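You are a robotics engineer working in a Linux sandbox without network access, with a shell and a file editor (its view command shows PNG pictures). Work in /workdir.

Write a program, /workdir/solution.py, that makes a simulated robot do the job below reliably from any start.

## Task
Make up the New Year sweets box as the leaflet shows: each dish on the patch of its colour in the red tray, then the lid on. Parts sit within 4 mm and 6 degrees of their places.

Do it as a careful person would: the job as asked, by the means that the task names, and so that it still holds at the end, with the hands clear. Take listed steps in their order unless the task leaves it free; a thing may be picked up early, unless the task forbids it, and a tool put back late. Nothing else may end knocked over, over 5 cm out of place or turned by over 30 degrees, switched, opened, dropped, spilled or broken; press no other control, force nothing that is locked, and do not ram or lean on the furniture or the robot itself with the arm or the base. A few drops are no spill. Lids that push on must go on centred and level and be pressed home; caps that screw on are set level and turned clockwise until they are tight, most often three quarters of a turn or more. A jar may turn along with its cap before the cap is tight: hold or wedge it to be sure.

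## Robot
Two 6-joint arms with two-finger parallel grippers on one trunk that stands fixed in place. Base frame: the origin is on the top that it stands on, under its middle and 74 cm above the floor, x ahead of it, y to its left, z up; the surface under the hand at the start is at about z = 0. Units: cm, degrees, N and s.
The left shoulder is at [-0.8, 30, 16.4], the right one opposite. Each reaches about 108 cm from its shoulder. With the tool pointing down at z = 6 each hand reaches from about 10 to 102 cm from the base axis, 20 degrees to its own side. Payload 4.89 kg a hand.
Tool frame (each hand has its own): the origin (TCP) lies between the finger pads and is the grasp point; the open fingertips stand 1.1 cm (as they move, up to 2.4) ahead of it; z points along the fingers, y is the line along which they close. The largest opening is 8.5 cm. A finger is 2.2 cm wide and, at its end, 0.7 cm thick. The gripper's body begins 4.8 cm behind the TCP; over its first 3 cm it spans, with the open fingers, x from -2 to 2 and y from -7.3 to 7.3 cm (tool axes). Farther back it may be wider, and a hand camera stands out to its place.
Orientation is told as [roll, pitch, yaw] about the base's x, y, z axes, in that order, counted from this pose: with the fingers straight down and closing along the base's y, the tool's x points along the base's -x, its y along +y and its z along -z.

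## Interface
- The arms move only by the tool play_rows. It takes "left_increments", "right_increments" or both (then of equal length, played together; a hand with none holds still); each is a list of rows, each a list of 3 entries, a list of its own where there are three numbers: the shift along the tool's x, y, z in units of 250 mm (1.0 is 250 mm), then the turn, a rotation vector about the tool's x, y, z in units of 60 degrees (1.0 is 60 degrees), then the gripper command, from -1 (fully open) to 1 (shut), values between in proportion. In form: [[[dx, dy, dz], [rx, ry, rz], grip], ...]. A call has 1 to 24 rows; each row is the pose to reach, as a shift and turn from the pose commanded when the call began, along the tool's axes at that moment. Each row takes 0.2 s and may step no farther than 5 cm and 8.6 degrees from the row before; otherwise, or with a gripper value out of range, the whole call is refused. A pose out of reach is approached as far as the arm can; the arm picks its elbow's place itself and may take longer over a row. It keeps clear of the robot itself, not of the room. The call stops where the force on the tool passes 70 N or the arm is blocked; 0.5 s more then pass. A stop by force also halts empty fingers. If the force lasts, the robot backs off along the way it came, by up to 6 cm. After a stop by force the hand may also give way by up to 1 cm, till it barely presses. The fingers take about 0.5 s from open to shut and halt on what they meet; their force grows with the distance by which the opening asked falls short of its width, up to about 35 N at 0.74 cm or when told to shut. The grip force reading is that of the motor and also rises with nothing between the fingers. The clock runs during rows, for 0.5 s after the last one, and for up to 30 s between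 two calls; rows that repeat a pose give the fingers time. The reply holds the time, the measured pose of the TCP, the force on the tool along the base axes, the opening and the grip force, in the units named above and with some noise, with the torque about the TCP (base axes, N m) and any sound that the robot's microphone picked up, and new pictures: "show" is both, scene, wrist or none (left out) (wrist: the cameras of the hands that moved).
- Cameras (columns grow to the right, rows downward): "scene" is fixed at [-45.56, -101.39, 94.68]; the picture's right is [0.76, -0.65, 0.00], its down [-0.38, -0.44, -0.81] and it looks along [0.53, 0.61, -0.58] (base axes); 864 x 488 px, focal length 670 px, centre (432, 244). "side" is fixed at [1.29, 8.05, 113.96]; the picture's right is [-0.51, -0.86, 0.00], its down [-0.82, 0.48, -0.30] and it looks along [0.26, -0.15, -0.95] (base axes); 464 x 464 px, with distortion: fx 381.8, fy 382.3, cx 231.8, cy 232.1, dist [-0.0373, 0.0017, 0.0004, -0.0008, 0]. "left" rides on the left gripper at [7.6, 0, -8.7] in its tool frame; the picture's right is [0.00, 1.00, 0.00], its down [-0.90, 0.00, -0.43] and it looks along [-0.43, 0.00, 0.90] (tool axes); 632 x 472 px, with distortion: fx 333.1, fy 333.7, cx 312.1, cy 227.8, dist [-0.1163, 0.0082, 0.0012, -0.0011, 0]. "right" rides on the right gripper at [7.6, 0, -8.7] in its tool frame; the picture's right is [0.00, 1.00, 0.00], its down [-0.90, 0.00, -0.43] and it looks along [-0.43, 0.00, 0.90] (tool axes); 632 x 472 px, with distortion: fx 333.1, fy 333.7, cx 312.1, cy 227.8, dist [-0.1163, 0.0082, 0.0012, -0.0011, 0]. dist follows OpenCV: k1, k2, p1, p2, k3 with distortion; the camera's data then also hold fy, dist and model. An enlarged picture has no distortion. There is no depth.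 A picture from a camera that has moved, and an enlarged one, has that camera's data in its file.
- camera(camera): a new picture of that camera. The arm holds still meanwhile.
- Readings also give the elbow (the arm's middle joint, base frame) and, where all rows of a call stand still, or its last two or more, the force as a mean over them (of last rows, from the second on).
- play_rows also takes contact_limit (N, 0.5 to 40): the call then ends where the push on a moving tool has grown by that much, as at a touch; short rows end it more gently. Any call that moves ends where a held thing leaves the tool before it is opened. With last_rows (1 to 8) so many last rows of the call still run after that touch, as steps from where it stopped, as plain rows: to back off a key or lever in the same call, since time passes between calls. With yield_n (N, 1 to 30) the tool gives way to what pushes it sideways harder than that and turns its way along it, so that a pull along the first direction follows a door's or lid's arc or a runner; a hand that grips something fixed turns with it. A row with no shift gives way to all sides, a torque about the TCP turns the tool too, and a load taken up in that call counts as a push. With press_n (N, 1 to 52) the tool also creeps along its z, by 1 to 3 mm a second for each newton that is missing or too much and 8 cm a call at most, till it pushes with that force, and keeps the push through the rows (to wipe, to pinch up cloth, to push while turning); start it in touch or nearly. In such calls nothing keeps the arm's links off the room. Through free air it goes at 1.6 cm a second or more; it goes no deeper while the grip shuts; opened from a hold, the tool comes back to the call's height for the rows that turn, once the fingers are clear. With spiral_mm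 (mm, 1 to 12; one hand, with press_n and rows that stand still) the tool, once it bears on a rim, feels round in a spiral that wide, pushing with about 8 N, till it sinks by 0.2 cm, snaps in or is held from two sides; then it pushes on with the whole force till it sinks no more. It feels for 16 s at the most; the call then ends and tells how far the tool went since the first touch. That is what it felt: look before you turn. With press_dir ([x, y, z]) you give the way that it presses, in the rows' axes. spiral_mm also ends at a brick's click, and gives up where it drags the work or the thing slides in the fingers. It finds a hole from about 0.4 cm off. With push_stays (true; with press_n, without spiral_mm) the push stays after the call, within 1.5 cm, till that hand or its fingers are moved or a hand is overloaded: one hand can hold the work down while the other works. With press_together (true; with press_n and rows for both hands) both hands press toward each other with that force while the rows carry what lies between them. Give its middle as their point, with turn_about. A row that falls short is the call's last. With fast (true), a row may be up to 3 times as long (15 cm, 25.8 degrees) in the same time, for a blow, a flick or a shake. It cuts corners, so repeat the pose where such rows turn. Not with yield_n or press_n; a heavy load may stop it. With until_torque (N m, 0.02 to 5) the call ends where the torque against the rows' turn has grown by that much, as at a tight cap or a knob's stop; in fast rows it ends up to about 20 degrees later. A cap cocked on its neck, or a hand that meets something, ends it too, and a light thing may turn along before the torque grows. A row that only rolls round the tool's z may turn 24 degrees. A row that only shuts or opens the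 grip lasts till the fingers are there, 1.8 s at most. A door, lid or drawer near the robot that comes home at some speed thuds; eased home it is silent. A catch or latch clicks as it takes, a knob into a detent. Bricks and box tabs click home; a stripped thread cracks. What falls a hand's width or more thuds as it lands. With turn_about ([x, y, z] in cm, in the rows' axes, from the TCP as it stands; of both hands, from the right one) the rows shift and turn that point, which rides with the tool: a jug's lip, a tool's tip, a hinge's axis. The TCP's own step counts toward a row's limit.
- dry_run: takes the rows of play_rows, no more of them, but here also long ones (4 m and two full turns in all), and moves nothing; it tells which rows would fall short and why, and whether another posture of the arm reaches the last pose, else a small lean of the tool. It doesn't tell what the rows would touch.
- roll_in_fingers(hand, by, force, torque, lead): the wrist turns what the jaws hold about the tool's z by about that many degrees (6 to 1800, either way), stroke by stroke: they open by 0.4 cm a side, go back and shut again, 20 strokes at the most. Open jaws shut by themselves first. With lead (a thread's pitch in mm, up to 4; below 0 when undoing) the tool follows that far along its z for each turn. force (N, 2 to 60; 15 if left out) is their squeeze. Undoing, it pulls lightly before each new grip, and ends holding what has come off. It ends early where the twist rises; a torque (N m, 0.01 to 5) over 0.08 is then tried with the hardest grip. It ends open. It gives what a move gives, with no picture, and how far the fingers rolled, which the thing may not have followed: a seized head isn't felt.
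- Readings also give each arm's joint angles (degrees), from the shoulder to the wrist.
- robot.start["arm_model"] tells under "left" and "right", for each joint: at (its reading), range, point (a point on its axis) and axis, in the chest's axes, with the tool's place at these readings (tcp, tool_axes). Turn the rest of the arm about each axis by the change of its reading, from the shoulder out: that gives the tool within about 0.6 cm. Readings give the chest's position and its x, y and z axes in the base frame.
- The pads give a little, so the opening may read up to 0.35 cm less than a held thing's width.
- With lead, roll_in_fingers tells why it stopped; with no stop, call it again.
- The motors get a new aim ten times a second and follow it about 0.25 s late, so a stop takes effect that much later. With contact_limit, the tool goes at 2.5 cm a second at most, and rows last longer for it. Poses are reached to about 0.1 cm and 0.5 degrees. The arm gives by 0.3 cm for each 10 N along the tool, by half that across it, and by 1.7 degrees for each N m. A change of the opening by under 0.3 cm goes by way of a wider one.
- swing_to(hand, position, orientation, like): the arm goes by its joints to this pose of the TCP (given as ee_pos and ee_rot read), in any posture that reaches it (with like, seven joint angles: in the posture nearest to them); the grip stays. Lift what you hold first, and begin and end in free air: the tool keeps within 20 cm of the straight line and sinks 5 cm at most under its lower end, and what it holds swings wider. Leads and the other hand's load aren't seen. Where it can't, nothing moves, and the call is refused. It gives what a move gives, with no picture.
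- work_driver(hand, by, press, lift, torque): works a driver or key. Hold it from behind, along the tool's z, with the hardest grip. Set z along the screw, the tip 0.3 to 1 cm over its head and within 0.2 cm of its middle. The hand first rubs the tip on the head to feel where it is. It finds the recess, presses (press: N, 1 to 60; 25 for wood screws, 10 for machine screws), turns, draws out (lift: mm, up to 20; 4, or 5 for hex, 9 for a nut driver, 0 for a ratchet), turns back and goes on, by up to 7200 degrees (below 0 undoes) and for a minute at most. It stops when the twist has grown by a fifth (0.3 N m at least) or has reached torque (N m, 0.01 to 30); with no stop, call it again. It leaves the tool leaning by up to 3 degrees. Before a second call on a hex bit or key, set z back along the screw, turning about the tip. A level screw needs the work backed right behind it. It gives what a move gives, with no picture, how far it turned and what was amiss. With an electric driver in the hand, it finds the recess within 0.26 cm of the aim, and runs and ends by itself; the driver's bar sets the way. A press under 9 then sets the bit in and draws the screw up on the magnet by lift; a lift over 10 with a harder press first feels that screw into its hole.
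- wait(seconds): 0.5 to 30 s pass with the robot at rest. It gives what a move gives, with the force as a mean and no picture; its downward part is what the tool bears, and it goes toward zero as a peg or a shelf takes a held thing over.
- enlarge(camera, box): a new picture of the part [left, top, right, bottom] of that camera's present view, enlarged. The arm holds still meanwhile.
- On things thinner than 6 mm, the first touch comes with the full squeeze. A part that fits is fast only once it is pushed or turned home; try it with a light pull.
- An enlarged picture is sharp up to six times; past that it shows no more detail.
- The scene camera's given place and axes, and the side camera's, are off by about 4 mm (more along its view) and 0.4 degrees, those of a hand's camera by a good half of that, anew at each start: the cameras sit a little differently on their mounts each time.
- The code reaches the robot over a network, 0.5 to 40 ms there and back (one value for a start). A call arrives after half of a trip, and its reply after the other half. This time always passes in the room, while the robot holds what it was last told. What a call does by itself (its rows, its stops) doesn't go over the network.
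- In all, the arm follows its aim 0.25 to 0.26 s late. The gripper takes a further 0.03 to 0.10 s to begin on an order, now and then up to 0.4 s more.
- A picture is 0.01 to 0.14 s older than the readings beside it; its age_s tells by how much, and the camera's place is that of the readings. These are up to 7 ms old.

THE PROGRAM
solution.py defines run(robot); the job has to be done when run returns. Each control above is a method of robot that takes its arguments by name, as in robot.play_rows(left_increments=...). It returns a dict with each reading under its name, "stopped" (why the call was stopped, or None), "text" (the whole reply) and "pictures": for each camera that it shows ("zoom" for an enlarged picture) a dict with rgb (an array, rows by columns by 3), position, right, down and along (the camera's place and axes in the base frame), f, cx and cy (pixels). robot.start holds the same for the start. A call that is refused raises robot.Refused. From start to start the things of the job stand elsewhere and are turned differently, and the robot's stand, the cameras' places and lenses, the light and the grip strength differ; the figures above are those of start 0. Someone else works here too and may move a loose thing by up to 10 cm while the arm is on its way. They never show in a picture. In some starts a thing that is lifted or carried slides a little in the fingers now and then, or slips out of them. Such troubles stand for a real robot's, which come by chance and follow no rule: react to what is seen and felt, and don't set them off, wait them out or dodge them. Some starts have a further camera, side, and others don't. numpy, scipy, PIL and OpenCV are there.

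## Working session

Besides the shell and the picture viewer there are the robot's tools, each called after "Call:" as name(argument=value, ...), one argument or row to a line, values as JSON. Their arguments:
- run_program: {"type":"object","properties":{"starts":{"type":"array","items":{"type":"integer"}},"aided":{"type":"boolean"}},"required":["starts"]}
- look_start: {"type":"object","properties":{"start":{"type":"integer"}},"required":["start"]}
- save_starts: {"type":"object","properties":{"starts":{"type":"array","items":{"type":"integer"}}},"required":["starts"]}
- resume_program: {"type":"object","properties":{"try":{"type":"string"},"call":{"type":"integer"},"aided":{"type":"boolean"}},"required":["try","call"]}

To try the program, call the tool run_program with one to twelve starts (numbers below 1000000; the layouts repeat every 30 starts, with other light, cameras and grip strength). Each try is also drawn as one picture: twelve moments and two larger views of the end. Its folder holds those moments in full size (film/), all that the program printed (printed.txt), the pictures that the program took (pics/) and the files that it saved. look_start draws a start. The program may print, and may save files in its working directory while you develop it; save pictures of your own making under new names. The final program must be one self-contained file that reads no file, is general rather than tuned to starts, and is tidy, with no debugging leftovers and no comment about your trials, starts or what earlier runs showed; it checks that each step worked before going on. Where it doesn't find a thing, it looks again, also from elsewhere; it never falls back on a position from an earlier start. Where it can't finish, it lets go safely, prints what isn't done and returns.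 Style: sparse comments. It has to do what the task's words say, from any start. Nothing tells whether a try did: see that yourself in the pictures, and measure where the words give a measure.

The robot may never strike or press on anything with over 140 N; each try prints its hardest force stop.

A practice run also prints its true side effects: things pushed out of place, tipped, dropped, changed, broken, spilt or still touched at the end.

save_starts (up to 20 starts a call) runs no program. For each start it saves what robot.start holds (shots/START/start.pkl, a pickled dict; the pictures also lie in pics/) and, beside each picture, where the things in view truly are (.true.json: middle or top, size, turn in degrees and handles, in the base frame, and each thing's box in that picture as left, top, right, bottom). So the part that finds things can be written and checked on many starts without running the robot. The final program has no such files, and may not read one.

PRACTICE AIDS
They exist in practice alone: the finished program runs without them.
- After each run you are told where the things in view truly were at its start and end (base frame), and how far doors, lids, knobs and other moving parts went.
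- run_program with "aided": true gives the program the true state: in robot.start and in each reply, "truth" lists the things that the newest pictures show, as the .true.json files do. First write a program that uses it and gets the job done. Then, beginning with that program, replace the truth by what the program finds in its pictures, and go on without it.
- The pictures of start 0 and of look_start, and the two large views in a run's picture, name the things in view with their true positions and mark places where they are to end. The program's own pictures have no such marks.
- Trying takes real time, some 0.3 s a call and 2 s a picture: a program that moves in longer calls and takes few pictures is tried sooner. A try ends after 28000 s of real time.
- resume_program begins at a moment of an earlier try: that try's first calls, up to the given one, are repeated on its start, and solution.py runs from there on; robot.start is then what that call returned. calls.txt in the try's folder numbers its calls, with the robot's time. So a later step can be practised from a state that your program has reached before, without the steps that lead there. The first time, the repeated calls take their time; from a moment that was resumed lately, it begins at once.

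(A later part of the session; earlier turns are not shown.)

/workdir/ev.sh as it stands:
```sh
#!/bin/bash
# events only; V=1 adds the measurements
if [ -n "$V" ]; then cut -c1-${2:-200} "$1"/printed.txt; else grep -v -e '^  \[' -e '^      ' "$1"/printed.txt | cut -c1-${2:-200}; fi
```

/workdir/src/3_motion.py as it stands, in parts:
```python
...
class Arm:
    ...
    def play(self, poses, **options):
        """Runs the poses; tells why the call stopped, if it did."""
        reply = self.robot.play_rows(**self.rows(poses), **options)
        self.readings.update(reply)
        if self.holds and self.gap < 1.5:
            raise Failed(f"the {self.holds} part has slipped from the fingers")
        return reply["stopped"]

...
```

View /workdir/runs/021_start17/film.png

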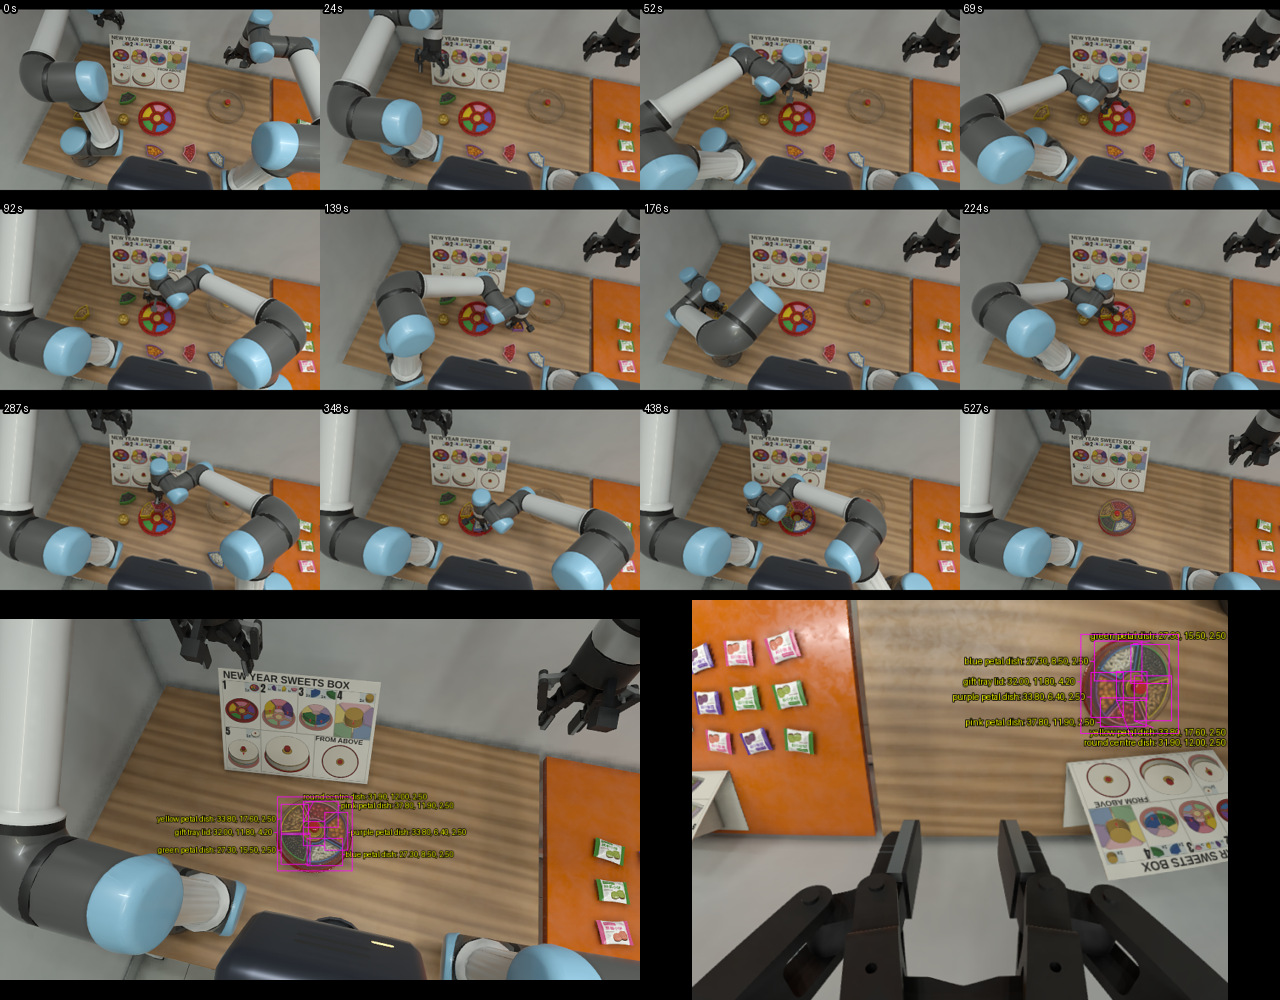

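Call:
run_program(
  starts=[3,4,5,7,9,10,11,12],
  aided=true,
)

```text
start 3: the program ran to its end; ended at 573 s after 304 calls; force stops 0; side effects: none; picture: runs/022_start3/film.png
truly, at the start (base frame, cm): pink petal dish middle [26.8, -16.4, 1.9], turned -170.0 degrees; yellow petal dish middle [22.7, 32.5, 1.9], turned -99.0 degrees; green petal dish middle [41.7, 22.6, 1.9], turned 83.0 degrees; blue petal dish middle [19.4, -27.6, 1.9], turned -101.0 degrees; purple petal dish middle [24.3, 22.8, 1.9], turned -101.0 degrees; round centre dish middle [56.1, 30.9, 1.9], turned -161.0 degrees; gift tray lid middle [42.5, -24.0, 3.6], turned -90.0 degrees; leaflet middle [62.4, 2.0, 13.3], turned -90.0 degrees; round gift tray middle [32.0, 2.0, 1.1], turned -90.0 degrees
truly, at the end (base frame, cm): pink petal dish middle [37.9, 2.0, 2.5], turned 0.0 degrees; yellow petal dish middle [33.9, 7.6, 2.5], turned 71.0 degrees; green petal dish middle [27.3, 5.5, 2.5], turned 144.0 degrees; blue petal dish middle [27.2, -1.4, 2.5], turned -144.0 degrees; purple petal dish middle [33.8, -3.4, 2.5], turned -72.0 degrees; round centre dish middle [32.0, 2.1, 2.5], turned -163.0 degrees; gift tray lid middle [32.2, 2.0, 4.2], turned -90.0 degrees
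5 tilt 0.0  off seat 0.02 0.7  ERR [-0.02 -0.01 -0.  ] yaw 0.5 tilt 0.0/0
      saw purple [33.84 -3.56  0.6 ] yaw -71.6 tilt 0.0  off seat 0.13 0.6  ERR [ 0.01 -0.08 -0.  ] yaw 0.4 tilt 0.0/0
      saw yellow [33.89  7.67  0.6 ] yaw 71.5 tilt 0.0  off seat 0.06 0.3  ERR [-0.03 -0.01  0.  ] yaw 0.5 tilt 0.0/0
pick ['lid'] t=513
  [63] t=530 call 277 look right advance/pick/confirm [ 42.6 -24.   15. ] gap 5.13
      saw lid [ 42.41 -24.     0.  ] yaw 0.0 tilt 0.0  off seat 28.04 0.0  ERR [-0.09 -0.    0.  ] yaw 0.0 tilt 0.0/0
  [64] t=533 call 279 look right advance/pick/confirm [ 42.4 -24.    9.9] gap 5.13
      saw lid [ 42.4  -23.98   0.  ] yaw -0.0 tilt 0.0  off seat 28.02 0.0  ERR [-0.1   0.02  0.  ] yaw 0.0 tilt 0.0/0
place ['right', 'lid'] t=540
  [65] t=541 call 284 look right advance/place/measure_hold [ 42.4 -23.9   8.8] gap 2.77
      held lid change [-0.04  0.02 -0.09] 0.6 vs seat [25.92 10.4   0.5 ] yaw 0.0 tilt 0.4 tray [31.98  2.02] -0.2  ERR [-0.15 -0.   -0.  ] yaw 0.0 tilt 0.4/0
insert ['right', 'lid'] t=546
  [66] t=546 call 288 look right place/insert/measure_hold [32.   2.1 13.6] gap 2.77
      held lid change [-0.04  0.05  0.02] 0.1 vs seat [-0.1   0.05  5.28] yaw 0.0 tilt 0.3 tray [32.01  2.08] -0.3  ERR [-0.06  0.07  0.08] yaw 0.0 tilt 0.3/0
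  [67] t=552 call 293 look right place/insert/measure_hold [32.   2.  10.8] gap 2.77
      held lid change [ 0.05 -0.03 -0.04] 0.3 vs seat [0.03 0.01 2.52] yaw 0.0 tilt 0.1 tray [31.97  2.05] -0.4  ERR [-0.12  0.02  0.02] yaw -0.0 tilt 0.1/1
      touch right to [32.02  2.04  8.3 ] at [32.11  2.04  8.32] ['contact_limit'] F [-0.2, 0.2, -2.0] M [0.04, 0.02, 0.03] gap 2.77 stopped in row 6 (right hand): the force on the tool changed by as muc []
    play right to [32.11  2.04  8.32] at [32.1   2.02  8.31] ['press_n', 'yield_n'] F [-1.3, -1.9, 4.9] M [0.14, 0.0, -0.03] gap 2.77  []
    play right to [32.1   2.02  8.31] at [32.1   2.02  8.31] ['press_n', 'yield_n'] F [-2.0, 1.5, 11.9] M [0.08, 0.02, -0.01] gap 2.77  []
    play right to [32.18  2.06 15.81] at [32.07  2.2  15.08] [] F [-0.2, 0.7, -1.1] M [-0.02, -0.02, -0.02] gap 3.55  []
  [68] t=567 call 302 look right work/advance/place [32.1  2.2 15.1] gap 3.55
      saw lid [32.07  2.    0.6 ] yaw -90.1 tilt 0.0  off seat 0.09 0.0  ERR [-0.13 -0.    0.  ] yaw -0.0 tilt 0.0/0
    play right to [ 36. -27.  58.] at [ 36.35 -27.1   58.23] [] F [1.3, 0.8, 0.9] M [0.02, -0.02, 0.04] gap 3.55  []
The sweets box is made up.
real 1005 s cpu 180 s looks 69

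start 4: the program ran to its end; ended at 755 s after 443 calls; force stops 0; side effects: none; picture: runs/022_start4/film.png
truly, at the start (base frame, cm): pink petal dish middle [10.0, -21.8, 1.9], turned -11.0 degrees; yellow petal dish middle [35.1, 47.0, 1.9], turned 85.0 degrees; green petal dish middle [36.7, 26.6, 1.9], turned -125.0 degrees; blue petal dish middle [29.5, -23.9, 1.9], turned -111.0 degrees; purple petal dish middle [17.5, 26.7, 1.9], turned -49.0 degrees; round centre dish middle [46.6, 38.0, 1.9], turned 4.0 degrees; gift tray lid middle [49.8, -26.1, 3.6], turned 5.0 degrees; leaflet middle [59.6, 8.6, 13.3], turned -85.0 degrees; round gift tray middle [32.0, 7.0, 1.1], turned -90.0 degrees
truly, at the end (base frame, cm): pink petal dish middle [37.9, 7.1, 2.5], turned 0.0 degrees; yellow petal dish middle [33.9, 12.5, 2.5], turned 72.0 degrees; green petal dish middle [27.3, 10.5, 2.5], turned 145.0 degrees; blue petal dish middle [27.2, 3.6, 2.5], turned -144.0 degrees; purple petal dish middle [33.9, 1.5, 2.5], turned -72.0 degrees; round centre dish middle [32.0, 7.0, 2.5], turned 6.0 degrees; gift tray lid middle [32.1, 6.9, 4.2], turned 7.0 degrees
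0.03 0.3  ERR [-0.1   0.04  0.  ] yaw -0.5 tilt 0.0/0
      saw pink [38.42  7.18  0.05] yaw 0.5 tilt 4.2 ASKEW off seat 0.73 4.3  ERR [ 0.31  0.02 -0.56] yaw 0.5 tilt 4.2/0
inspect ['pink'] t=695
  [91] t=703 call 413 look left inspect/<genexpr>/views_of [41.4  7.1 17.1] gap 6.61
      saw pink [37.95  7.07  0.6 ] yaw 0.3 tilt 0.0  off seat 0.11 0.1  ERR [-0.04 -0.03  0.  ] yaw 0.3 tilt 0.0/0
      saw purple [33.89  1.33  0.6 ] yaw -71.9 tilt 0.0  off seat 0.05 0.0  ERR [-0.04 -0.09  0.  ] yaw 0.1 tilt 0.0/0
      saw yellow [33.87 12.64  0.6 ] yaw 72.3 tilt 0.0  off seat 0.09 0.1  ERR [-0.06  0.06  0.  ] yaw 0.3 tilt 0.0/0
pick ['lid'] t=703
  [92] t=717 call 419 look right advance/pick/confirm [ 46.4 -22.7  15.1] gap 5.11
      saw lid [ 46.42 -22.72  -0.  ] yaw -89.8 tilt 0.0  off seat 33.05 0.0  ERR [-0.08 -0.02 -0.  ] yaw -0.0 tilt 0.0/0
  [93] t=720 call 421 look right advance/pick/confirm [ 46.4 -22.6  10. ] gap 5.11
      saw lid [ 46.48 -22.72   0.  ] yaw -89.8 tilt 0.0  off seat 33.08 0.0  ERR [-0.02 -0.02  0.  ] yaw -0.0 tilt 0.0/0
place ['right', 'lid'] t=726
  [94] t=727 call 426 look right advance/place/measure_hold [ 46.6 -22.6   8.6] gap 2.75
      held lid change [-0.08 -0.01  0.16] 0.6 vs seat [29.66 14.43  0.55] yaw 0.0 tilt 0.4 tray [31.98  7.01] 0.2  ERR [-0.01  0.05  0.04] yaw -0.0 tilt 0.4/0
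insert ['right', 'lid'] t=732
  [95] t=732 call 430 look right place/insert/measure_hold [32.1  7.1 13.3] gap 2.75
      held lid change [0.04 0.03 0.03] 0.2 vs seat [-0.08  0.06  5.25] yaw 0.0 tilt 0.4 tray [32.03  6.99] 0.0  ERR [-0.03 -0.03  0.05] yaw -0.0 tilt 0.4/0
  [96] t=737 call 433 look right place/insert/measure_hold [32.1  6.9 10.6] gap 2.75
      held lid change [ 0.02 -0.04 -0.03] 0.1 vs seat [ 0.13 -0.02  2.52] yaw -0.0 tilt 0.2 tray [32.02  6.98] 0.0  ERR [-0.1  -0.04  0.02] yaw -0.0 tilt 0.2/1
    play right to [32.1   6.93  8.11] at [32.1   6.96  8.08] ['press_n', 'yield_n'] F [0.2, -0.9, 2.9] M [0.11, -0.07, 0.01] gap 2.75  []
    play right to [32.1   6.96  8.08] at [32.1   6.96  8.07] ['press_n', 'yield_n'] F [-0.8, 0.2, 13.5] M [0.16, -0.02, 0.02] gap 2.75  []
    play right to [32.18  7.03 15.57] at [32.06  7.02 15.06] [] F [0.6, 0.6, -0.3] M [0.0, -0.01, 0.0] gap 3.55  []
  [97] t=748 call 441 look right work/advance/place [32.1  7.  15.1] gap 3.55
      saw lid [32.04  6.93  0.6 ] yaw -89.6 tilt 0.0  off seat 0.08 0.0  ERR [-0.06  0.03  0.  ] yaw -0.0 tilt 0.0/0
The sweets box is made up.
real 1316 s cpu 242 s looks 98

start 5: the program ran to its end; ended at 687 s after 414 calls; force stops 0; side effects: none; picture: runs/022_start5/film.png
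truly, at the start (base frame, cm): pink petal dish middle [16.3, -16.5, 1.9], turned -130.0 degrees; yellow petal dish middle [21.1, 37.3, 1.9], turned 130.0 degrees; green petal dish middle [42.6, 20.6, 1.9], turned -30.0 degrees; blue petal dish middle [18.6, -28.8, 1.9], turned 55.0 degrees; purple petal dish middle [13.5, 10.6, 1.9], turned 34.0 degrees; round centre dish middle [39.7, 39.2, 1.9], turned -71.0 degrees; gift tray lid middle [40.7, -25.2, 3.6], turned -98.0 degrees; leaflet middle [62.4, 2.0, 13.3], turned -90.0 degrees; round gift tray middle [32.0, 2.0, 1.1], turned -90.0 degrees
truly, at the end (base frame, cm): pink petal dish middle [37.9, 2.0, 2.5], turned 0.0 degrees; yellow petal dish middle [33.8, 7.6, 2.5], turned 72.0 degrees; green petal dish middle [27.3, 5.5, 2.5], turned 144.0 degrees; blue petal dish middle [27.3, -1.4, 2.5], turned -144.0 degrees; purple petal dish middle [33.8, -3.6, 2.5], turned -72.0 degrees; round centre dish middle [32.0, 2.0, 2.5], turned -67.0 degrees; gift tray lid middle [32.1, 1.9, 4.2], turned -98.0 degrees
[ 40.6  -25.22   0.  ] yaw -0.0 tilt 0.0  off seat 28.56 0.0  ERR [-0.1  -0.02  0.  ] yaw 0.0 tilt 0.0/0
  [89] t=633 call 377 look right advance/pick/confirm [ 40.5 -25.2   9.9] gap 5.11
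    target lid NOT SEEN
inspect ['lid'] t=633
  [90] t=639 call 381 look right inspect/<genexpr>/views_of [ 43.4 -25.2  16.7] gap 5.11
      saw lid [ 40.62 -25.21   0.  ] yaw -0.0 tilt 0.0  off seat 28.57 0.0  ERR [-0.08 -0.01  0.  ] yaw 0.0 tilt 0.0/0
the lid part was not where it had been seen
pick ['lid'] t=642
  [91] t=645 call 387 look right advance/pick/confirm [ 40.6 -25.2  15.1] gap 5.14
      saw lid [ 40.59 -25.26   0.  ] yaw 0.0 tilt 0.0  off seat 28.60 0.0  ERR [-0.11 -0.06  0.  ] yaw 0.0 tilt 0.0/0
  [92] t=647 call 389 look right advance/pick/confirm [ 40.7 -25.2   9.9] gap 5.14
      saw lid [ 40.6  -25.21   0.  ] yaw 0.0 tilt 0.0  off seat 28.56 0.0  ERR [-0.1  -0.01  0.  ] yaw 0.0 tilt 0.0/0
place ['right', 'lid'] t=654
  [93] t=655 call 394 look right advance/place/measure_hold [ 40.6 -25.2   8.7] gap 2.75
    held lid NOT SEEN
      held lid change [-0. -0.  0.] 0.0 vs seat [27.2   8.64  0.52] yaw -0.0 tilt 0.1 tray [31.97  2.  ] -0.0  ERR [-0.04  0.02 -0.09] yaw 0.0 tilt 0.1/0
insert ['right', 'lid'] t=661
  [94] t=661 call 399 look right place/insert/measure_hold [31.9  2.1 13.2] gap 2.75
      held lid change [ 0.03 -0.1   0.05] 1.6 vs seat [-0.11 -0.23  5.1 ] yaw 0.0 tilt 1.5 tray [32.06  2.01] 0.0  ERR [-0.07  0.02 -0.11] yaw 0.0 tilt 1.5/0
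  [95] t=665 call 402 look right place/insert/measure_hold [32.   1.9 10.7] gap 2.75
      held lid change [ 0.01 -0.01 -0.06] 0.0 vs seat [0.08 0.06 2.49] yaw -0.0 tilt 0.3 tray [32.04  2.  ] 0.0  ERR [-0.09  0.   -0.12] yaw 0.0 tilt 0.3/1
    play right to [31.96  1.93  8.2 ] at [32.03  1.92  8.07] ['press_n', 'yield_n'] F [0.8, -2.3, 4.5] M [0.01, -0.03, -0.01] gap 2.75  []
    play right to [32.03  1.92  8.07] at [31.98  1.87  8.07] ['press_n', 'yield_n'] F [-1.0, -0.5, 6.0] M [0.01, 0.0, 0.0] gap 2.75  []
    play right to [31.98  1.87  8.07] at [31.98  1.87  8.07] ['press_n', 'yield_n'] F [0.9, -0.6, 12.7] M [-0.13, 0.03, -0.01] gap 2.75  []
    play right to [31.74  1.86 15.58] at [31.79  1.95 15.04] [] F [-0.5, 0.3, 0.0] M [0.03, -0.01, 0.01] gap 3.56  []
  [96] t=680 call 412 look right work/advance/place [31.8  2.  15. ] gap 3.56
      saw lid [31.96  1.83  0.6 ] yaw -89.9 tilt 0.0  off seat 0.16 0.0  ERR [-0.14 -0.07  0.  ] yaw 0.0 tilt 0.0/0
The sweets box is made up.
real 1180 s cpu 231 s looks 97

start 7: the program ran to its end; ended at 546 s after 301 calls; force stops 0; side effects: none; picture: runs/022_start7/film.png
truly, at the start (base frame, cm): pink petal dish middle [22.0, -18.8, 1.9], turned -78.0 degrees; yellow petal dish middle [23.1, 27.4, 1.9], turned -23.0 degrees; green petal dish middle [40.3, 27.0, 1.9], turned 20.0 degrees; blue petal dish middle [23.6, -33.3, 1.9], turned 103.0 degrees; purple petal dish middle [21.2, 47.2, 1.9], turned 71.0 degrees; round centre dish middle [50.9, 34.0, 1.9], turned 65.0 degrees; gift tray lid middle [50.5, -33.6, 3.6], turned -61.0 degrees; leaflet middle [60.1, 6.2, 13.3], turned -91.0 degrees; round gift tray middle [32.0, 2.0, 1.1], turned -90.0 degrees
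truly, at the end (base frame, cm): pink petal dish middle [37.9, 2.1, 2.5], turned 0.0 degrees; yellow petal dish middle [33.7, 7.6, 2.5], turned 72.0 degrees; green petal dish middle [27.2, 5.4, 2.5], turned 145.0 degrees; blue petal dish middle [27.3, -1.5, 2.5], turned -143.0 degrees; purple petal dish middle [33.9, -3.5, 2.5], turned -72.0 degrees; round centre dish middle [32.0, 2.0, 2.5], turned 67.0 degrees; gift tray lid middle [32.0, 2.1, 4.2], turned -63.0 degrees
seat 0.05 0.5  ERR [-0.04 -0.    0.  ] yaw 0.0 tilt 0.0/0
      saw yellow [33.79  7.77  0.6 ] yaw 72.4 tilt 0.0  off seat 0.01 0.1  ERR [0.07 0.09 0.  ] yaw 0.4 tilt 0.0/0
pick ['lid'] t=489
  [64] t=502 call 273 look right advance/pick/confirm [ 48.9 -33.7  15.3] gap 5.13
      saw lid [ 48.84 -33.66   0.  ] yaw -90.3 tilt 0.0  off seat 39.49 0.0  ERR [-0.06  0.04  0.  ] yaw -0.0 tilt 0.0/0
  [65] t=504 call 275 look right advance/pick/confirm [ 48.8 -33.8   9.7] gap 5.13
      saw lid [ 48.88 -33.66   0.  ] yaw -90.3 tilt 0.0  off seat 39.51 0.0  ERR [-0.02  0.04  0.  ] yaw -0.0 tilt 0.0/0
place ['right', 'lid'] t=510
  [66] t=512 call 280 look right advance/place/measure_hold [ 48.8 -33.5   8.9] gap 2.76
      held lid change [-0.04  0.07 -0.04] 0.5 vs seat [35.34 17.09  0.65] yaw 0.0 tilt 0.4 tray [32.    2.05] 0.5  ERR [-0.09  0.09  0.06] yaw -0.0 tilt 0.4/0
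    play right to [31.97  1.96 13.34] at [31.67  2.07 13.63] [] F [0.1, 0.1, -1.4] M [-0.01, -0.01, 0.01] gap 2.76  []
insert ['right', 'lid'] t=518
  [67] t=518 call 285 look right place/insert/measure_hold [31.7  2.1 13.6] gap 2.76
      held lid change [0.02 0.01 0.  ] 0.2 vs seat [-0.02 -0.22  5.39] yaw 0.0 tilt 0.3 tray [31.95  2.12] 0.5  ERR [-0.1   0.05  0.09] yaw -0.0 tilt 0.3/0
  [68] t=524 call 289 look right place/insert/measure_hold [32.2  2.1 10.7] gap 2.76
      held lid change [0.01 0.01 0.02] 0.2 vs seat [-0.08  0.17  2.5 ] yaw 0.0 tilt 0.1 tray [32.   2.1] 0.6  ERR [-0.02  0.09  0.1 ] yaw -0.0 tilt 0.1/1
      touch right to [32.    2.03  8.22] at [32.    2.11  8.49] ['contact_limit'] F [-0.3, 0.2, -1.6] M [-0.03, 0.04, 0.01] gap 2.76 stopped in row 6 (right hand): the force on the tool changed by as muc []
    play right to [32.    2.11  8.49] at [31.98  2.07  8.3 ] ['press_n', 'yield_n'] F [-1.5, -1.5, 5.6] M [-0.02, 0.04, -0.03] gap 2.76  []
    play right to [31.98  2.07  8.3 ] at [31.91  2.04  8.29] ['press_n', 'yield_n'] F [-1.2, -1.1, 3.7] M [0.08, -0.09, -0.01] gap 2.76  []
    play right to [31.91  2.04  8.29] at [31.91  2.04  8.29] ['press_n', 'yield_n'] F [-1.6, 1.4, 13.3] M [-0.14, 0.01, 0.0] gap 2.76  []
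    play right to [31.96  1.95 15.8 ] at [31.76  1.95 15.18] [] F [0.5, 0.1, 0.1] M [0.01, -0.02, 0.01] gap 3.55  []
  [69] t=539 call 299 look right work/advance/place [31.8  2.  15.2] gap 3.55
      saw lid [31.95  2.08  0.6 ] yaw -90.5 tilt 0.0  off seat 0.06 0.0  ERR [-0.05 -0.02  0.  ] yaw -0.0 tilt 0.0/0
The sweets box is made up.
real 969 s cpu 177 s looks 70

start 9: the program ran to its end; ended at 537 s after 284 calls; force stops 0; side effects: none; picture: runs/022_start9/film.png
truly, at the start (base frame, cm): pink petal dish middle [29.2, -21.9, 1.9], turned 78.0 degrees; yellow petal dish middle [4.8, 17.8, 1.9], turned -76.0 degrees; green petal dish middle [56.4, 34.0, 1.9], turned 124.0 degrees; blue petal dish middle [21.8, -35.2, 1.9], turned 129.0 degrees; purple petal dish middle [29.0, 20.7, 1.9], turned 150.0 degrees; round centre dish middle [42.1, 41.8, 1.9], turned -32.0 degrees; gift tray lid middle [51.9, -32.3, 3.6], turned -90.0 degrees; leaflet middle [60.7, 2.4, 13.3], turned -89.0 degrees
truly, at the end (base frame, cm): pink petal dish middle [37.8, 2.1, 2.5], turned 1.0 degrees; yellow petal dish middle [33.8, 7.6, 2.5], turned 72.0 degrees; green petal dish middle [27.4, 5.4, 2.5], turned 144.0 degrees; blue petal dish middle [27.3, -1.5, 2.5], turned -144.0 degrees; purple petal dish middle [33.8, -3.6, 2.5], turned -72.0 degrees; round centre dish middle [31.9, 1.9, 2.5], turned -32.0 degrees; gift tray lid middle [32.1, 2.0, 4.2], turned -90.0 degrees
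] yaw 143.8 tilt 0.0  off seat 0.15 0.4  ERR [-0.08  0.09  0.  ] yaw -0.2 tilt 0.0/0
      saw pink [37.9   2.12  0.6 ] yaw 0.5 tilt 0.0  off seat 0.09 0.3  ERR [0.02 0.01 0.  ] yaw -0.5 tilt 0.0/0
      saw purple [33.81 -3.68  0.6 ] yaw -72.1 tilt 0.0  off seat 0.03 0.2  ERR [-0.01  0.    0.  ] yaw -0.1 tilt 0.0/0
      saw yellow [33.8   7.73  0.6 ] yaw 72.2 tilt 0.0  off seat 0.01 0.0  ERR [-0.03  0.05  0.  ] yaw 0.2 tilt 0.0/0
pick ['lid'] t=478
  [61] t=494 call 257 look right advance/pick/confirm [ 52.1 -32.5  15.2] gap 5.07
      saw lid [ 51.79 -32.32   0.  ] yaw 0.0 tilt 0.0  off seat 39.66 0.0  ERR [-0.11 -0.02  0.  ] yaw 0.0 tilt 0.0/0
  [62] t=498 call 259 look right advance/pick/confirm [ 51.7 -32.3   9.9] gap 5.07
      saw lid [ 51.85 -32.3    0.  ] yaw 0.0 tilt 0.0  off seat 39.68 0.0  ERR [-0.05 -0.    0.  ] yaw 0.0 tilt 0.0/0
place ['right', 'lid'] t=503
  [63] t=504 call 264 look right advance/place/measure_hold [ 51.9 -32.3   8.8] gap 2.8
      held lid change [-0.07 -0.08  0.04] 1.0 vs seat [34.28 19.86  0.63] yaw -0.0 tilt 0.9 tray [31.96  2.03] 0.2  ERR [-0.03  0.04  0.03] yaw 0.0 tilt 0.9/0
insert ['right', 'lid'] t=512
  [64] t=512 call 269 look right place/insert/measure_hold [32.1  2.2 13.4] gap 2.8
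      held lid change [-0.01  0.   -0.01] 0.1 vs seat [-0.2  -0.12  5.18] yaw 0.0 tilt 0.2 tray [32.03  2.  ] 0.1  ERR [-0.07  0.    0.09] yaw -0.0 tilt 0.2/1
  [65] t=517 call 273 look right place/insert/measure_hold [32.2  2.  10.7] gap 2.8
      held lid change [ 0.01 -0.02  0.01] 0.2 vs seat [-0.01 -0.06  2.52] yaw -0.0 tilt 0.2 tray [32.06  1.99] -0.1  ERR [-0.01  0.01  0.02] yaw -0.0 tilt 0.2/1
      touch right to [32.24  1.95  8.16] at [32.18  1.97  8.3 ] ['contact_limit'] F [1.4, 0.1, -1.7] M [0.02, 0.0, -0.02] gap 2.8 stopped in row 7 (right hand): the force on the tool changed by as muc []
    play right to [32.18  1.97  8.3 ] at [32.25  1.99  8.23] ['press_n', 'yield_n'] F [-0.5, 2.0, 5.3] M [-0.11, 0.04, -0.03] gap 2.8  []
    play right to [32.25  1.99  8.23] at [32.25  1.99  8.23] ['press_n', 'yield_n'] F [0.9, 0.6, 11.6] M [-0.06, 0.01, 0.01] gap 2.8  []
    play right to [32.32  2.   15.73] at [32.35  1.97 15.06] [] F [0.3, 1.0, -0.9] M [-0.01, -0.05, 0.04] gap 3.65  []
  [66] t=530 call 282 look right work/advance/place [32.4  2.  15.1] gap 3.65
      saw lid [32.06  2.    0.6 ] yaw -89.9 tilt 0.0  off seat 0.06 0.0  ERR [-0.04  0.   -0.  ] yaw 0.0 tilt 0.0/0
The sweets box is made up.
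real 986 s cpu 188 s looks 67

start 10: the program ran to its end; ended at 648 s after 355 calls; force stops 0; side effects: none; picture: runs/022_start10/film.png
truly, at the start (base frame, cm): pink petal dish middle [10.3, -13.1, 1.9], turned -80.0 degrees; yellow petal dish middle [36.3, 27.3, 1.9], turned -140.0 degrees; green petal dish middle [26.8, 12.0, 1.9], turned 115.0 degrees; blue petal dish middle [29.6, -47.8, 1.9], turned 34.0 degrees; purple petal dish middle [13.6, 29.1, 1.9], turned -150.0 degrees; round centre dish middle [49.5, 23.2, 1.9], turned -8.0 degrees; gift tray lid middle [56.2, -40.3, 3.6], turned 12.0 degrees; leaflet middle [57.6, -5.4, 13.3], turned -85.0 degrees; round gift tray middle [32.0, -8.0, 1.1], turned -90.0 degrees
truly, at the end (base frame, cm): pink petal dish middle [37.8, -7.9, 2.5], turned 0.0 degrees; yellow petal dish middle [34.0, -2.5, 2.5], turned 71.0 degrees; green petal dish middle [27.3, -4.5, 2.5], turned 144.0 degrees; blue petal dish middle [27.2, -11.4, 2.5], turned -145.0 degrees; purple petal dish middle [33.8, -13.5, 2.5], turned -72.0 degrees; round centre dish middle [32.0, -8.0, 2.5], turned -6.0 degrees; gift tray lid middle [32.1, -8.1, 4.2], turned 9.0 degrees
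R [-0.    0.03  0.  ] yaw 0.2 tilt 0.0/0
      saw purple [ 33.82 -13.66   0.6 ] yaw -72.2 tilt 0.0  off seat 0.04 0.0  ERR [-0.01 -0.08 -0.  ] yaw -0.2 tilt 0.0/0
      saw yellow [33.95 -2.34  0.6 ] yaw 71.3 tilt 0.0  off seat 0.13 0.5  ERR [-0.08  0.08  0.  ] yaw 0.3 tilt 0.0/0
pick ['lid'] t=590
  [76] t=602 call 327 look right advance/pick/confirm [ 55.2 -40.2  14.8] gap 5.13
      saw lid [ 55.22 -40.07   0.  ] yaw -90.0 tilt 0.0  off seat 39.65 0.0  ERR [-0.08  0.03  0.  ] yaw -0.0 tilt 0.0/0
  [77] t=605 call 329 look right advance/pick/confirm [ 55.4 -40.1  10. ] gap 5.13
      saw lid [ 55.24 -40.07   0.  ] yaw -90.0 tilt 0.0  off seat 39.66 0.0  ERR [-0.06  0.03  0.  ] yaw -0.0 tilt 0.0/0
place ['right', 'lid'] t=613
  [78] t=614 call 335 look right advance/place/measure_hold [ 55.2 -39.9   8.8] gap 2.72
      held lid change [-0.02  0.01  0.01] 0.7 vs seat [31.92 23.2   0.63] yaw -0.0 tilt 0.7 tray [31.96 -7.97] -0.2  ERR [-0.08  0.    0.03] yaw -0.0 tilt 0.7/0
insert ['right', 'lid'] t=622
  [79] t=622 call 340 look right place/insert/measure_hold [31.9 -7.8 13.3] gap 2.72
      held lid change [-0.    0.01  0.02] 0.1 vs seat [-0.24 -0.11  5.12] yaw -0.0 tilt 0.3 tray [31.98 -8.  ] -0.6  ERR [-0.12  0.02  0.02] yaw -0.0 tilt 0.3/1
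  [80] t=628 call 345 look right place/insert/measure_hold [32.1 -8.  10.7] gap 2.72
      held lid change [-0.04 -0.02 -0.02] 0.0 vs seat [-0.11  0.    2.47] yaw -0.0 tilt 0.2 tray [31.97 -7.97] -0.7  ERR [-0.12  0.03  0.07] yaw -0.0 tilt 0.2/1
      touch right to [32.05 -8.04  8.19] at [32.08 -8.1   8.36] ['contact_limit'] F [0.4, -0.2, -2.2] M [0.1, 0.04, 0.0] gap 2.72 stopped in row 7 (right hand): the force on the tool changed by as muc []
    play right to [32.08 -8.1   8.36] at [32.01 -8.11  8.22] ['press_n', 'yield_n'] F [-0.2, -0.9, 4.4] M [0.25, -0.13, 0.15] gap 2.72  []
    play right to [32.01 -8.11  8.22] at [32.01 -8.1   8.22] ['press_n', 'yield_n'] F [1.1, 0.7, 4.1] M [0.22, -0.2, 0.08] gap 2.72  []
    play right to [32.01 -8.1   8.22] at [31.99 -8.08  8.21] ['press_n', 'yield_n'] F [-1.0, 0.8, 12.9] M [0.61, 0.05, -0.31] gap 2.72  []
    play right to [31.92 -7.99 15.72] at [31.81 -7.95 15.27] [] F [0.7, 0.2, 0.2] M [-0.04, -0.01, -0.04] gap 3.57  []
  [81] t=642 call 353 look right work/advance/place [31.8 -8.  15.3] gap 3.57
      saw lid [31.95 -8.11  0.6 ] yaw -88.7 tilt 0.0  off seat 0.12 0.0  ERR [-0.15 -0.01  0.  ] yaw -0.0 tilt 0.0/0
The sweets box is made up.
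real 1146 s cpu 230 s looks 82

start 11: the program ran to its end; ended at 613 s after 344 calls; force stops 0; side effects: none; picture: runs/022_start11/film.png
truly, at the start (base frame, cm): pink petal dish middle [24.4, -8.1, 1.9], turned 30.0 degrees; yellow petal dish middle [35.4, 47.9, 1.9], turned -2.0 degrees; green petal dish middle [43.1, 31.1, 1.9], turned 18.0 degrees; blue petal dish middle [15.0, -28.7, 1.9], turned -56.0 degrees; purple petal dish middle [6.2, 24.8, 1.9], turned -173.0 degrees; round centre dish middle [55.5, 50.1, 1.9], turned 147.0 degrees; gift tray lid middle [46.2, -19.6, 3.6], turned 1.0 degrees; leaflet middle [60.4, 14.8, 13.3], turned -93.0 degrees; round gift tray middle [32.0, 12.0, 1.1], turned -90.0 degrees
truly, at the end (base frame, cm): pink petal dish middle [37.8, 12.1, 2.5], turned 0.0 degrees; yellow petal dish middle [33.8, 17.6, 2.5], turned 72.0 degrees; green petal dish middle [27.2, 15.5, 2.5], turned 144.0 degrees; blue petal dish middle [27.3, 8.5, 2.5], turned -143.0 degrees; purple petal dish middle [33.8, 6.5, 2.5], turned -72.0 degrees; round centre dish middle [32.0, 12.0, 2.5], turned 152.0 degrees; gift tray lid middle [32.0, 12.0, 4.2], turned 1.0 degrees
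 tilt 0.0  off seat 0.02 0.1  ERR [-0.07 -0.02  0.  ] yaw -0.0 tilt 0.0/0
      saw pink [37.87 12.07  0.6 ] yaw -0.2 tilt 0.0  off seat 0.05 0.3  ERR [-0.01 -0.03  0.  ] yaw -0.2 tilt 0.0/0
      saw purple [33.76  6.36  0.6 ] yaw -71.9 tilt 0.0  off seat 0.04 0.0  ERR [-0.07 -0.06  0.  ] yaw 0.1 tilt 0.0/0
      saw yellow [33.78 17.71  0.6 ] yaw 71.8 tilt 0.0  off seat 0.03 0.3  ERR [-0.05  0.03  0.  ] yaw -0.2 tilt 0.0/0
pick ['lid'] t=558
  [77] t=574 call 320 look right advance/pick/confirm [ 45.9 -19.2  15. ] gap 5.1
      saw lid [ 46.05 -19.66   0.  ] yaw -0.0 tilt 0.0  off seat 34.70 0.0  ERR [-0.15 -0.06  0.  ] yaw -0.0 tilt 0.0/0
  [78] t=577 call 322 look right advance/pick/confirm [ 46.  -19.7   9.9] gap 5.1
      saw lid [ 46.13 -19.63   0.  ] yaw 0.0 tilt 0.0  off seat 34.71 0.0  ERR [-0.07 -0.03  0.  ] yaw -0.0 tilt 0.0/0
place ['right', 'lid'] t=583
  [79] t=584 call 327 look right advance/place/measure_hold [ 46.1 -19.6   8.7] gap 2.82
      held lid change [ 0.05 -0.01  0.08] 0.8 vs seat [31.63 14.16  0.62] yaw -0.0 tilt 0.6 tray [31.91 12.03] 0.1  ERR [-0.07 -0.    0.01] yaw -0.0 tilt 0.6/0
insert ['right', 'lid'] t=591
  [80] t=591 call 332 look right place/insert/measure_hold [32.  12.  13.2] gap 2.82
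      held lid change [-0.04  0.01 -0.03] 0.1 vs seat [-0.05 -0.02  5.06] yaw -0.0 tilt 0.3 tray [31.95 12.03] 0.2  ERR [-0.08 -0.02  0.06] yaw -0.0 tilt 0.3/0
  [81] t=594 call 335 look right place/insert/measure_hold [32.1 12.  10.7] gap 2.82
      held lid change [ 0.07 -0.01 -0.  ] 0.1 vs seat [0.05 0.09 2.52] yaw 0.0 tilt 0.3 tray [31.96 12.  ] 0.2  ERR [-0.07 -0.05  0.01] yaw -0.0 tilt 0.3/0
      touch right to [32.06 12.01  8.15] at [32.01 12.    8.2 ] ['contact_limit'] F [0.0, 0.3, -2.8] M [0.02, 0.01, -0.02] gap 2.82 stopped in row 7 (right hand): the force on the tool changed by as muc []
    play right to [32.01 12.    8.2 ] at [32.02 12.02  8.16] ['press_n', 'yield_n'] F [-1.0, -1.1, 5.1] M [-0.39, 0.04, -0.02] gap 2.82  []
    play right to [32.02 12.02  8.16] at [32.02 12.02  8.16] ['press_n', 'yield_n'] F [0.3, -2.2, 13.2] M [-0.29, 0.02, 0.02] gap 2.82  []
    play right to [32.03 11.87 15.66] at [31.96 11.64 15.09] [] F [0.1, 0.3, 0.7] M [0.02, -0.02, 0.02] gap 3.62  []
  [82] t=606 call 342 look right work/advance/place [32.  11.6 15.1] gap 3.62
      saw lid [31.91 12.01  0.6 ] yaw -90.0 tilt 0.0  off seat 0.04 0.0  ERR [-0.09  0.01  0.  ] yaw -0.0 tilt 0.0/0
The sweets box is made up.
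real 1051 s cpu 207 s looks 83

start 12: the program ran to its end; ended at 665 s after 364 calls; force stops 0; side effects: none; picture: runs/022_start12/film.png
truly, at the start (base frame, cm): pink petal dish middle [18.3, -7.2, 1.9], turned 42.0 degrees; yellow petal dish middle [37.4, 49.9, 1.9], turned -83.0 degrees; green petal dish middle [41.0, 31.1, 1.9], turned -158.0 degrees; blue petal dish middle [12.1, -24.5, 1.9], turned 112.0 degrees; purple petal dish middle [14.8, 12.0, 1.9], turned -14.0 degrees; round centre dish middle [28.9, 30.6, 1.9], turned -101.0 degrees; gift tray lid middle [41.8, -16.5, 3.6], turned -91.0 degrees; leaflet middle [62.4, 12.0, 13.3], turned -90.0 degrees; round gift tray middle [32.0, 12.0, 1.1], turned -90.0 degrees
truly, at the end (base frame, cm): pink petal dish middle [37.9, 12.0, 2.5], turned 0.0 degrees; yellow petal dish middle [33.9, 17.6, 2.5], turned 72.0 degrees; green petal dish middle [27.2, 15.5, 2.5], turned 144.0 degrees; blue petal dish middle [27.3, 8.6, 2.5], turned -144.0 degrees; purple petal dish middle [33.8, 6.4, 2.5], turned -72.0 degrees; round centre dish middle [32.0, 12.0, 2.5], turned -99.0 degrees; gift tray lid middle [32.1, 12.0, 4.2], turned -91.0 degrees
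w 143.3 tilt 0.0  off seat 0.03 0.4  ERR [-0. -0.  0.] yaw -0.7 tilt 0.0/0
      saw pink [38.   11.94  0.6 ] yaw -0.3 tilt 0.0  off seat 0.03 0.0  ERR [ 0.01 -0.06  0.  ] yaw -0.3 tilt 0.0/0
      saw purple [33.82  6.29  0.6 ] yaw -72.3 tilt 0.0  off seat 0.01 0.1  ERR [-0.   -0.03  0.  ] yaw -0.3 tilt 0.0/0
      saw yellow [33.88 17.71  0.6 ] yaw 71.7 tilt 0.0  off seat 0.01 0.0  ERR [-0.04  0.03  0.  ] yaw -0.3 tilt 0.0/0
pick ['lid'] t=611
  [79] t=625 call 340 look right advance/pick/confirm [ 41.7 -16.5  15.1] gap 5.16
      saw lid [ 41.74 -16.54   0.  ] yaw 0.0 tilt 0.0  off seat 30.17 0.0  ERR [-0.06 -0.04  0.  ] yaw 0.0 tilt 0.0/0
  [80] t=628 call 342 look right advance/pick/confirm [ 41.8 -16.5   9.9] gap 5.16
      saw lid [ 41.8  -16.51   0.  ] yaw 0.0 tilt 0.0  off seat 30.16 0.0  ERR [-0.   -0.01  0.  ] yaw 0.0 tilt 0.0/0
place ['right', 'lid'] t=634
  [81] t=635 call 347 look right advance/place/measure_hold [ 41.8 -16.5   8.8] gap 2.79
    held lid NOT SEEN
      held lid change [0. 0. 0.] 0.0 vs seat [28.54  9.77  0.63] yaw 0.0 tilt 0.1 tray [32. 12.] -0.3  ERR [ 0.02 -0.02  0.03] yaw 0.0 tilt 0.1/0
insert ['right', 'lid'] t=641
  [82] t=641 call 351 look right place/insert/measure_hold [32.  12.1 13.2] gap 2.79
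      held lid change [-0.07  0.08 -0.04] 0.8 vs seat [-0.07  0.11  4.98] yaw 0.0 tilt 1.1 tray [32.02 12.05] -0.2  ERR [-0.04  0.03  0.08] yaw 0.0 tilt 1.1/0
  [83] t=645 call 354 look right place/insert/measure_hold [32.1 12.  10.7] gap 2.79
      held lid change [ 0.07 -0.02  0.02] 0.1 vs seat [ 0.09 -0.05  2.49] yaw 0.0 tilt 0.4 tray [32.04 12.05] -0.2  ERR [ 0.   -0.02  0.09] yaw 0.0 tilt 0.4/1
      touch right to [32.08 12.04  8.21] at [32.09 12.07  8.29] ['contact_limit'] F [0.4, -1.1, -1.8] M [0.0, 0.0, -0.01] gap 2.79 stopped in row 7 (right hand): the force on the tool changed by as muc []
    play right to [32.09 12.07  8.29] at [32.06 12.01  8.27] ['press_n', 'yield_n'] F [0.4, 0.7, 4.8] M [-0.17, 0.01, 0.02] gap 2.79  []
    play right to [32.06 12.01  8.27] at [32.06 12.04  8.23] ['press_n', 'yield_n'] F [-0.9, 0.1, 12.5] M [0.29, 0.02, -0.01] gap 2.79  []
    play right to [32.15 12.21 15.75] at [32.16 12.17 15.15] [] F [0.1, 0.2, -0.1] M [0.03, 0.04, 0.01] gap 3.54  []
  [84] t=657 call 362 look right work/advance/place [32.2 12.2 15.2] gap 3.54
      saw lid [32.  12.   0.6] yaw -90.0 tilt 0.0  off seat 0.03 0.0  ERR [-0.1 -0.   0. ] yaw 0.0 tilt 0.0/0
The sweets box is made up.
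real 1098 s cpu 214 s looks 85
```

```bash
cd /workdir && cat > evs.sh <<'EOF'
#!/bin/bash
for d in "$@"; do echo "== $d"; ./ev.sh $d 170 | grep -v -e "press_n" -e '^insert' -e '^place' -e '^survey' -e '^calib' -e '^   tray' | grep -v -E '^    play.* \[\] F .*gap [0-9.]+  \[\]$' | tr '\n' '~' | sed -e "s/\['//g; s/'\]//g" -e 's/~pick /  P:/g; s/~slide /  S:/g; s/~inspect /  I:/g; s/~review \[\]/  R/g; s/~recover /  rec:/g; s/ t=/@/g' | tr '~' '\n'; done
EOF
chmod +x evs.sh; ./evs.sh runs/022_start{3,4,5,7,9,10,11,12}
```

```text
== runs/022_start3
pick purple@93  P:yellow@160
the yellow part lies otherwise than it had been seen  P:yellow@179  S:yellow@179
the yellow part lies otherwise than it had been seen  P:yellow@199  S:yellow@199  P:yellow@228  P:pink@289  P:blue@345  S:blue@345  P:blue@372  P:green@415  P:centre@468  R@508  P:lid@513
The sweets box is made up.
real 1005 s cpu 180 s looks 69
== runs/022_start4
pick purple@96  S:purple@96  P:purple@143  P:yellow@188
    play left to [30.  32.   9.5] at [30.03 32.13  9.72] [] F [-1.0, 0.5, -0.4] M [0.01, 0.05, 0.01] gap 0.0 stopped in row 6 (left hand): the held thing left the tool; t
the yellow part has slipped from the fingers  rec:left@212  I:yellow@213  R@215  P:yellow@220  P:pink@272  S:pink@272  P:pink@293  P:blue@340
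    play right to [ 29.48 -23.99   9.47] at [ 29.24 -23.84   9.57] [] F [-0.2, -0.7, -0.3] M [0.0, -0.01, 0.0] gap 0.0 stopped in row 3 (right hand): the held thing left 
the blue part has slipped from the fingers  rec:right@364  I:blue@365  R@367  P:blue@377
    play right to [ 31.26 -20.56   9.57] at [ 31.2  -20.57   9.55] [] F [-0.4, -0.9, 0.2] M [0.01, -0.03, -0.01] gap 0.0 stopped in row 3 (right hand): the held thing lef
the blue part has slipped from the fingers  rec:right@406  I:blue@407  R@409  P:blue@418
    play right to [ 32.22 -17.41   9.7 ] at [ 32.16 -17.37   9.6 ] [] F [-0.6, -0.1, -0.8] M [0.03, -0.04, 0.02] gap 0.0 stopped in row 3 (right hand): the held thing lef
the blue part has slipped from the fingers  rec:right@447  I:blue@449  R@450  P:blue@460
    play right to [ 32.8  -17.9    9.57] at [ 32.95 -17.87   9.65] [] F [0.2, -0.1, 0.1] M [0.02, 0.0, -0.02] gap 0.01 stopped in row 3 (right hand): the held thing left 
the blue part has slipped from the fingers  rec:right@489  I:blue@490  R@492  P:blue@501  P:green@551  P:centre@602  R@643  P:lid@647
    play right to [ 38.   -16.    13.26] at [ 38.14 -15.87  13.1 ] [] F [-0.1, -0.3, 0.3] M [0.02, -0.01, 0.01] gap 0.0 stopped in row 6 (right hand): the held thing left
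the lid part has slipped from the fingers  rec:right@682  I:lid@684  R@685  I:pink@695  P:lid@703
The sweets box is made up.
real 1316 s cpu 242 s looks 98
== runs/022_start5
pick purple@89  P:yellow@157  S:yellow@157  P:yellow@186
    play left to [36.16 14.91  9.57] at [36.21 14.77  9.6 ] [] F [1.3, 0.5, 0.3] M [-0.01, -0.01, -0.02] gap 0.01 stopped in row 6 (left hand): the held thing left the to
the yellow part has slipped from the fingers  rec:left@216  I:yellow@217  R@219  P:yellow@224  P:pink@268  P:blue@322  S:blue@322  P:blue@350  P:green@396
    play left to [21.03  9.89  9.59] at [21.09  9.91  9.63] [] F [0.2, -0.4, -0.9] M [0.01, -0.01, 0.03] gap 0.0 stopped in row 18 (left hand): the held thing left the to
the green part has slipped from the fingers  rec:left@435  I:green@436  R@439  P:green@444  P:centre@491
    play left to [39.71 39.19 10.43] at [39.65 39.27 10.55] [] F [1.1, -0.6, -0.2] M [-0.03, 0.0, -0.01] gap 0.02 stopped in row 3 (left hand): the held thing left the to
the centre part has slipped from the fingers  rec:left@513  I:centre@514  R@516  P:centre@521  R@556  P:lid@560
    target lid NOT SEEN  I:lid@578
the lid part was not where it had been seen  P:lid@587
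    target lid NOT SEEN  I:lid@592
the lid part was not where it had been seen  P:lid@600
    target lid NOT SEEN  I:lid@605
the lid part was not where it had been seen  P:lid@614
    target lid NOT SEEN  I:lid@619
the lid part was not where it had been seen  P:lid@628
    target lid NOT SEEN  I:lid@633
the lid part was not where it had been seen  P:lid@642
    held lid NOT SEEN
The sweets box is made up.
real 1180 s cpu 231 s looks 97
== runs/022_start7
pick purple@94  S:purple@94  P:purple@137  P:yellow@191  P:pink@251  P:blue@301  P:green@357  P:centre@406  R@444  P:lid@449
the lid part has slipped from the fingers  rec:right@481
    play right to [ 50.39 -33.44  20.82] at [ 50.34 -33.34  16.12] [] F [-0.4, -0.8, 0.2] M [0.01, 0.02, 0.0] gap 0.0 stopped in row 3 (right hand): the held thing left t  I:lid@482  R@484  P:lid@489
The sweets box is made up.
real 969 s cpu 177 s looks 70
== runs/022_start9
pick purple@92  P:yellow@164  S:yellow@164  P:yellow@184  P:pink@240  P:blue@292  P:green@360  P:centre@426
the centre part lies otherwise than it had been seen  P:centre@441  R@473  P:lid@478
The sweets box is made up.
real 986 s cpu 188 s looks 67
== runs/022_start10
pick purple@95  S:purple@95  P:purple@140  P:yellow@192  P:pink@251  P:blue@299  S:blue@299  P:blue@320
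    play right to [ 27.34 -31.83   9.65] at [ 27.72 -32.94   9.58] [] F [0.3, -0.7, 0.6] M [0.0, -0.01, 0.0] gap 0.0 stopped in row 18 (right hand): the held thing left t
the blue part has slipped from the fingers  rec:right@359  I:blue@360  R@362  P:blue@367  P:green@427  P:centre@472  R@507  I:pink@518  P:lid@526
the lid part has slipped from the fingers  rec:right@548
    play right to [ 56.29 -40.33  20.89] at [ 56.38 -40.33  14.94] [] F [-0.1, -0.5, 1.3] M [-0.03, 0.01, 0.03] gap 0.0 stopped in row 3 (right hand): the held thing left  I:lid@549  R@550  P:lid@556
    play right to [ 56.11 -39.67  13.21] at [ 56.03 -39.67  13.26] [] F [0.3, 0.4, 0.2] M [-0.01, 0.04, 0.01] gap 0.02 stopped in row 3 (right hand): the held thing left 
the lid part has slipped from the fingers  rec:right@582  I:lid@583  R@585  P:lid@590
The sweets box is made up.
real 1146 s cpu 230 s looks 82
== runs/022_start11
pick purple@98  S:purple@98  P:purple@142  P:yellow@184  P:pink@230  P:blue@279  S:blue@279  P:blue@306  P:green@351
    play left to [43.28 31.15  9.64] at [43.24 31.08  9.66] [] F [0.5, -0.3, -0.1] M [-0.02, 0.01, -0.01] gap 0.01 stopped in row 3 (left hand): the held thing left the t
the green part has slipped from the fingers  rec:left@380  I:green@382  R@386  I:pink@392  P:green@397
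    play left to [32.7  27.38  9.69] at [37.3  28.84  9.66] [] F [1.1, -0.5, -0.3] M [0.03, -0.01, 0.01] gap 0.0 stopped in row 8 (left hand): the held thing left the too
the green part has slipped from the fingers  rec:left@423  I:green@424  R@427  P:green@432
    play left to [42.56 30.63  9.55] at [42.56 30.55  9.62] [] F [1.2, 0.4, -0.1] M [0.01, -0.02, -0.04] gap 0.01 stopped in row 3 (left hand): the held thing left the to
the green part has slipped from the fingers  rec:left@456  I:green@458  R@461  P:green@466  P:centre@516  R@554  P:lid@558
The sweets box is made up.
real 1051 s cpu 207 s looks 83
== runs/022_start12
pick purple@95
    play left to [30.   -8.    9.65] at [28.56 -6.16  9.7 ] [] F [-0.2, -0.3, 0.1] M [-0.02, -0.01, 0.01] gap 0.0 stopped in row 9 (left hand): the held thing left the to
the purple part has slipped from the fingers  rec:left@144  I:purple@145
    target purple NOT SEEN
    target purple NOT SEEN
    target purple NOT SEEN  R@177  P:purple@187  P:yellow@227  P:pink@280
    play right to [45.6  11.98  9.65] at [45.56 11.94  9.66] [] F [-0.3, 0.8, 1.1] M [0.01, 0.02, -0.01] gap 0.0 stopped in row 6 (right hand): the held thing left the to
the pink part has slipped from the fingers  rec:right@311  I:pink@313  R@322  P:pink@326  S:pink@326  P:pink@345  P:blue@392  S:blue@392  P:blue@419  P:green@459
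    play left to [40.9  31.02  9.58] at [40.82 30.98  9.54] [] F [-0.2, 0.0, -0.6] M [-0.01, 0.01, 0.0] gap 0.0 stopped in row 3 (left hand): the held thing left the tool
the green part has slipped from the fingers  rec:left@492  I:green@494  R@499  P:green@506  P:centre@560  R@599  P:lid@611
    held lid NOT SEEN
The sweets box is made up.
real 1098 s cpu 214 s looks 85
```

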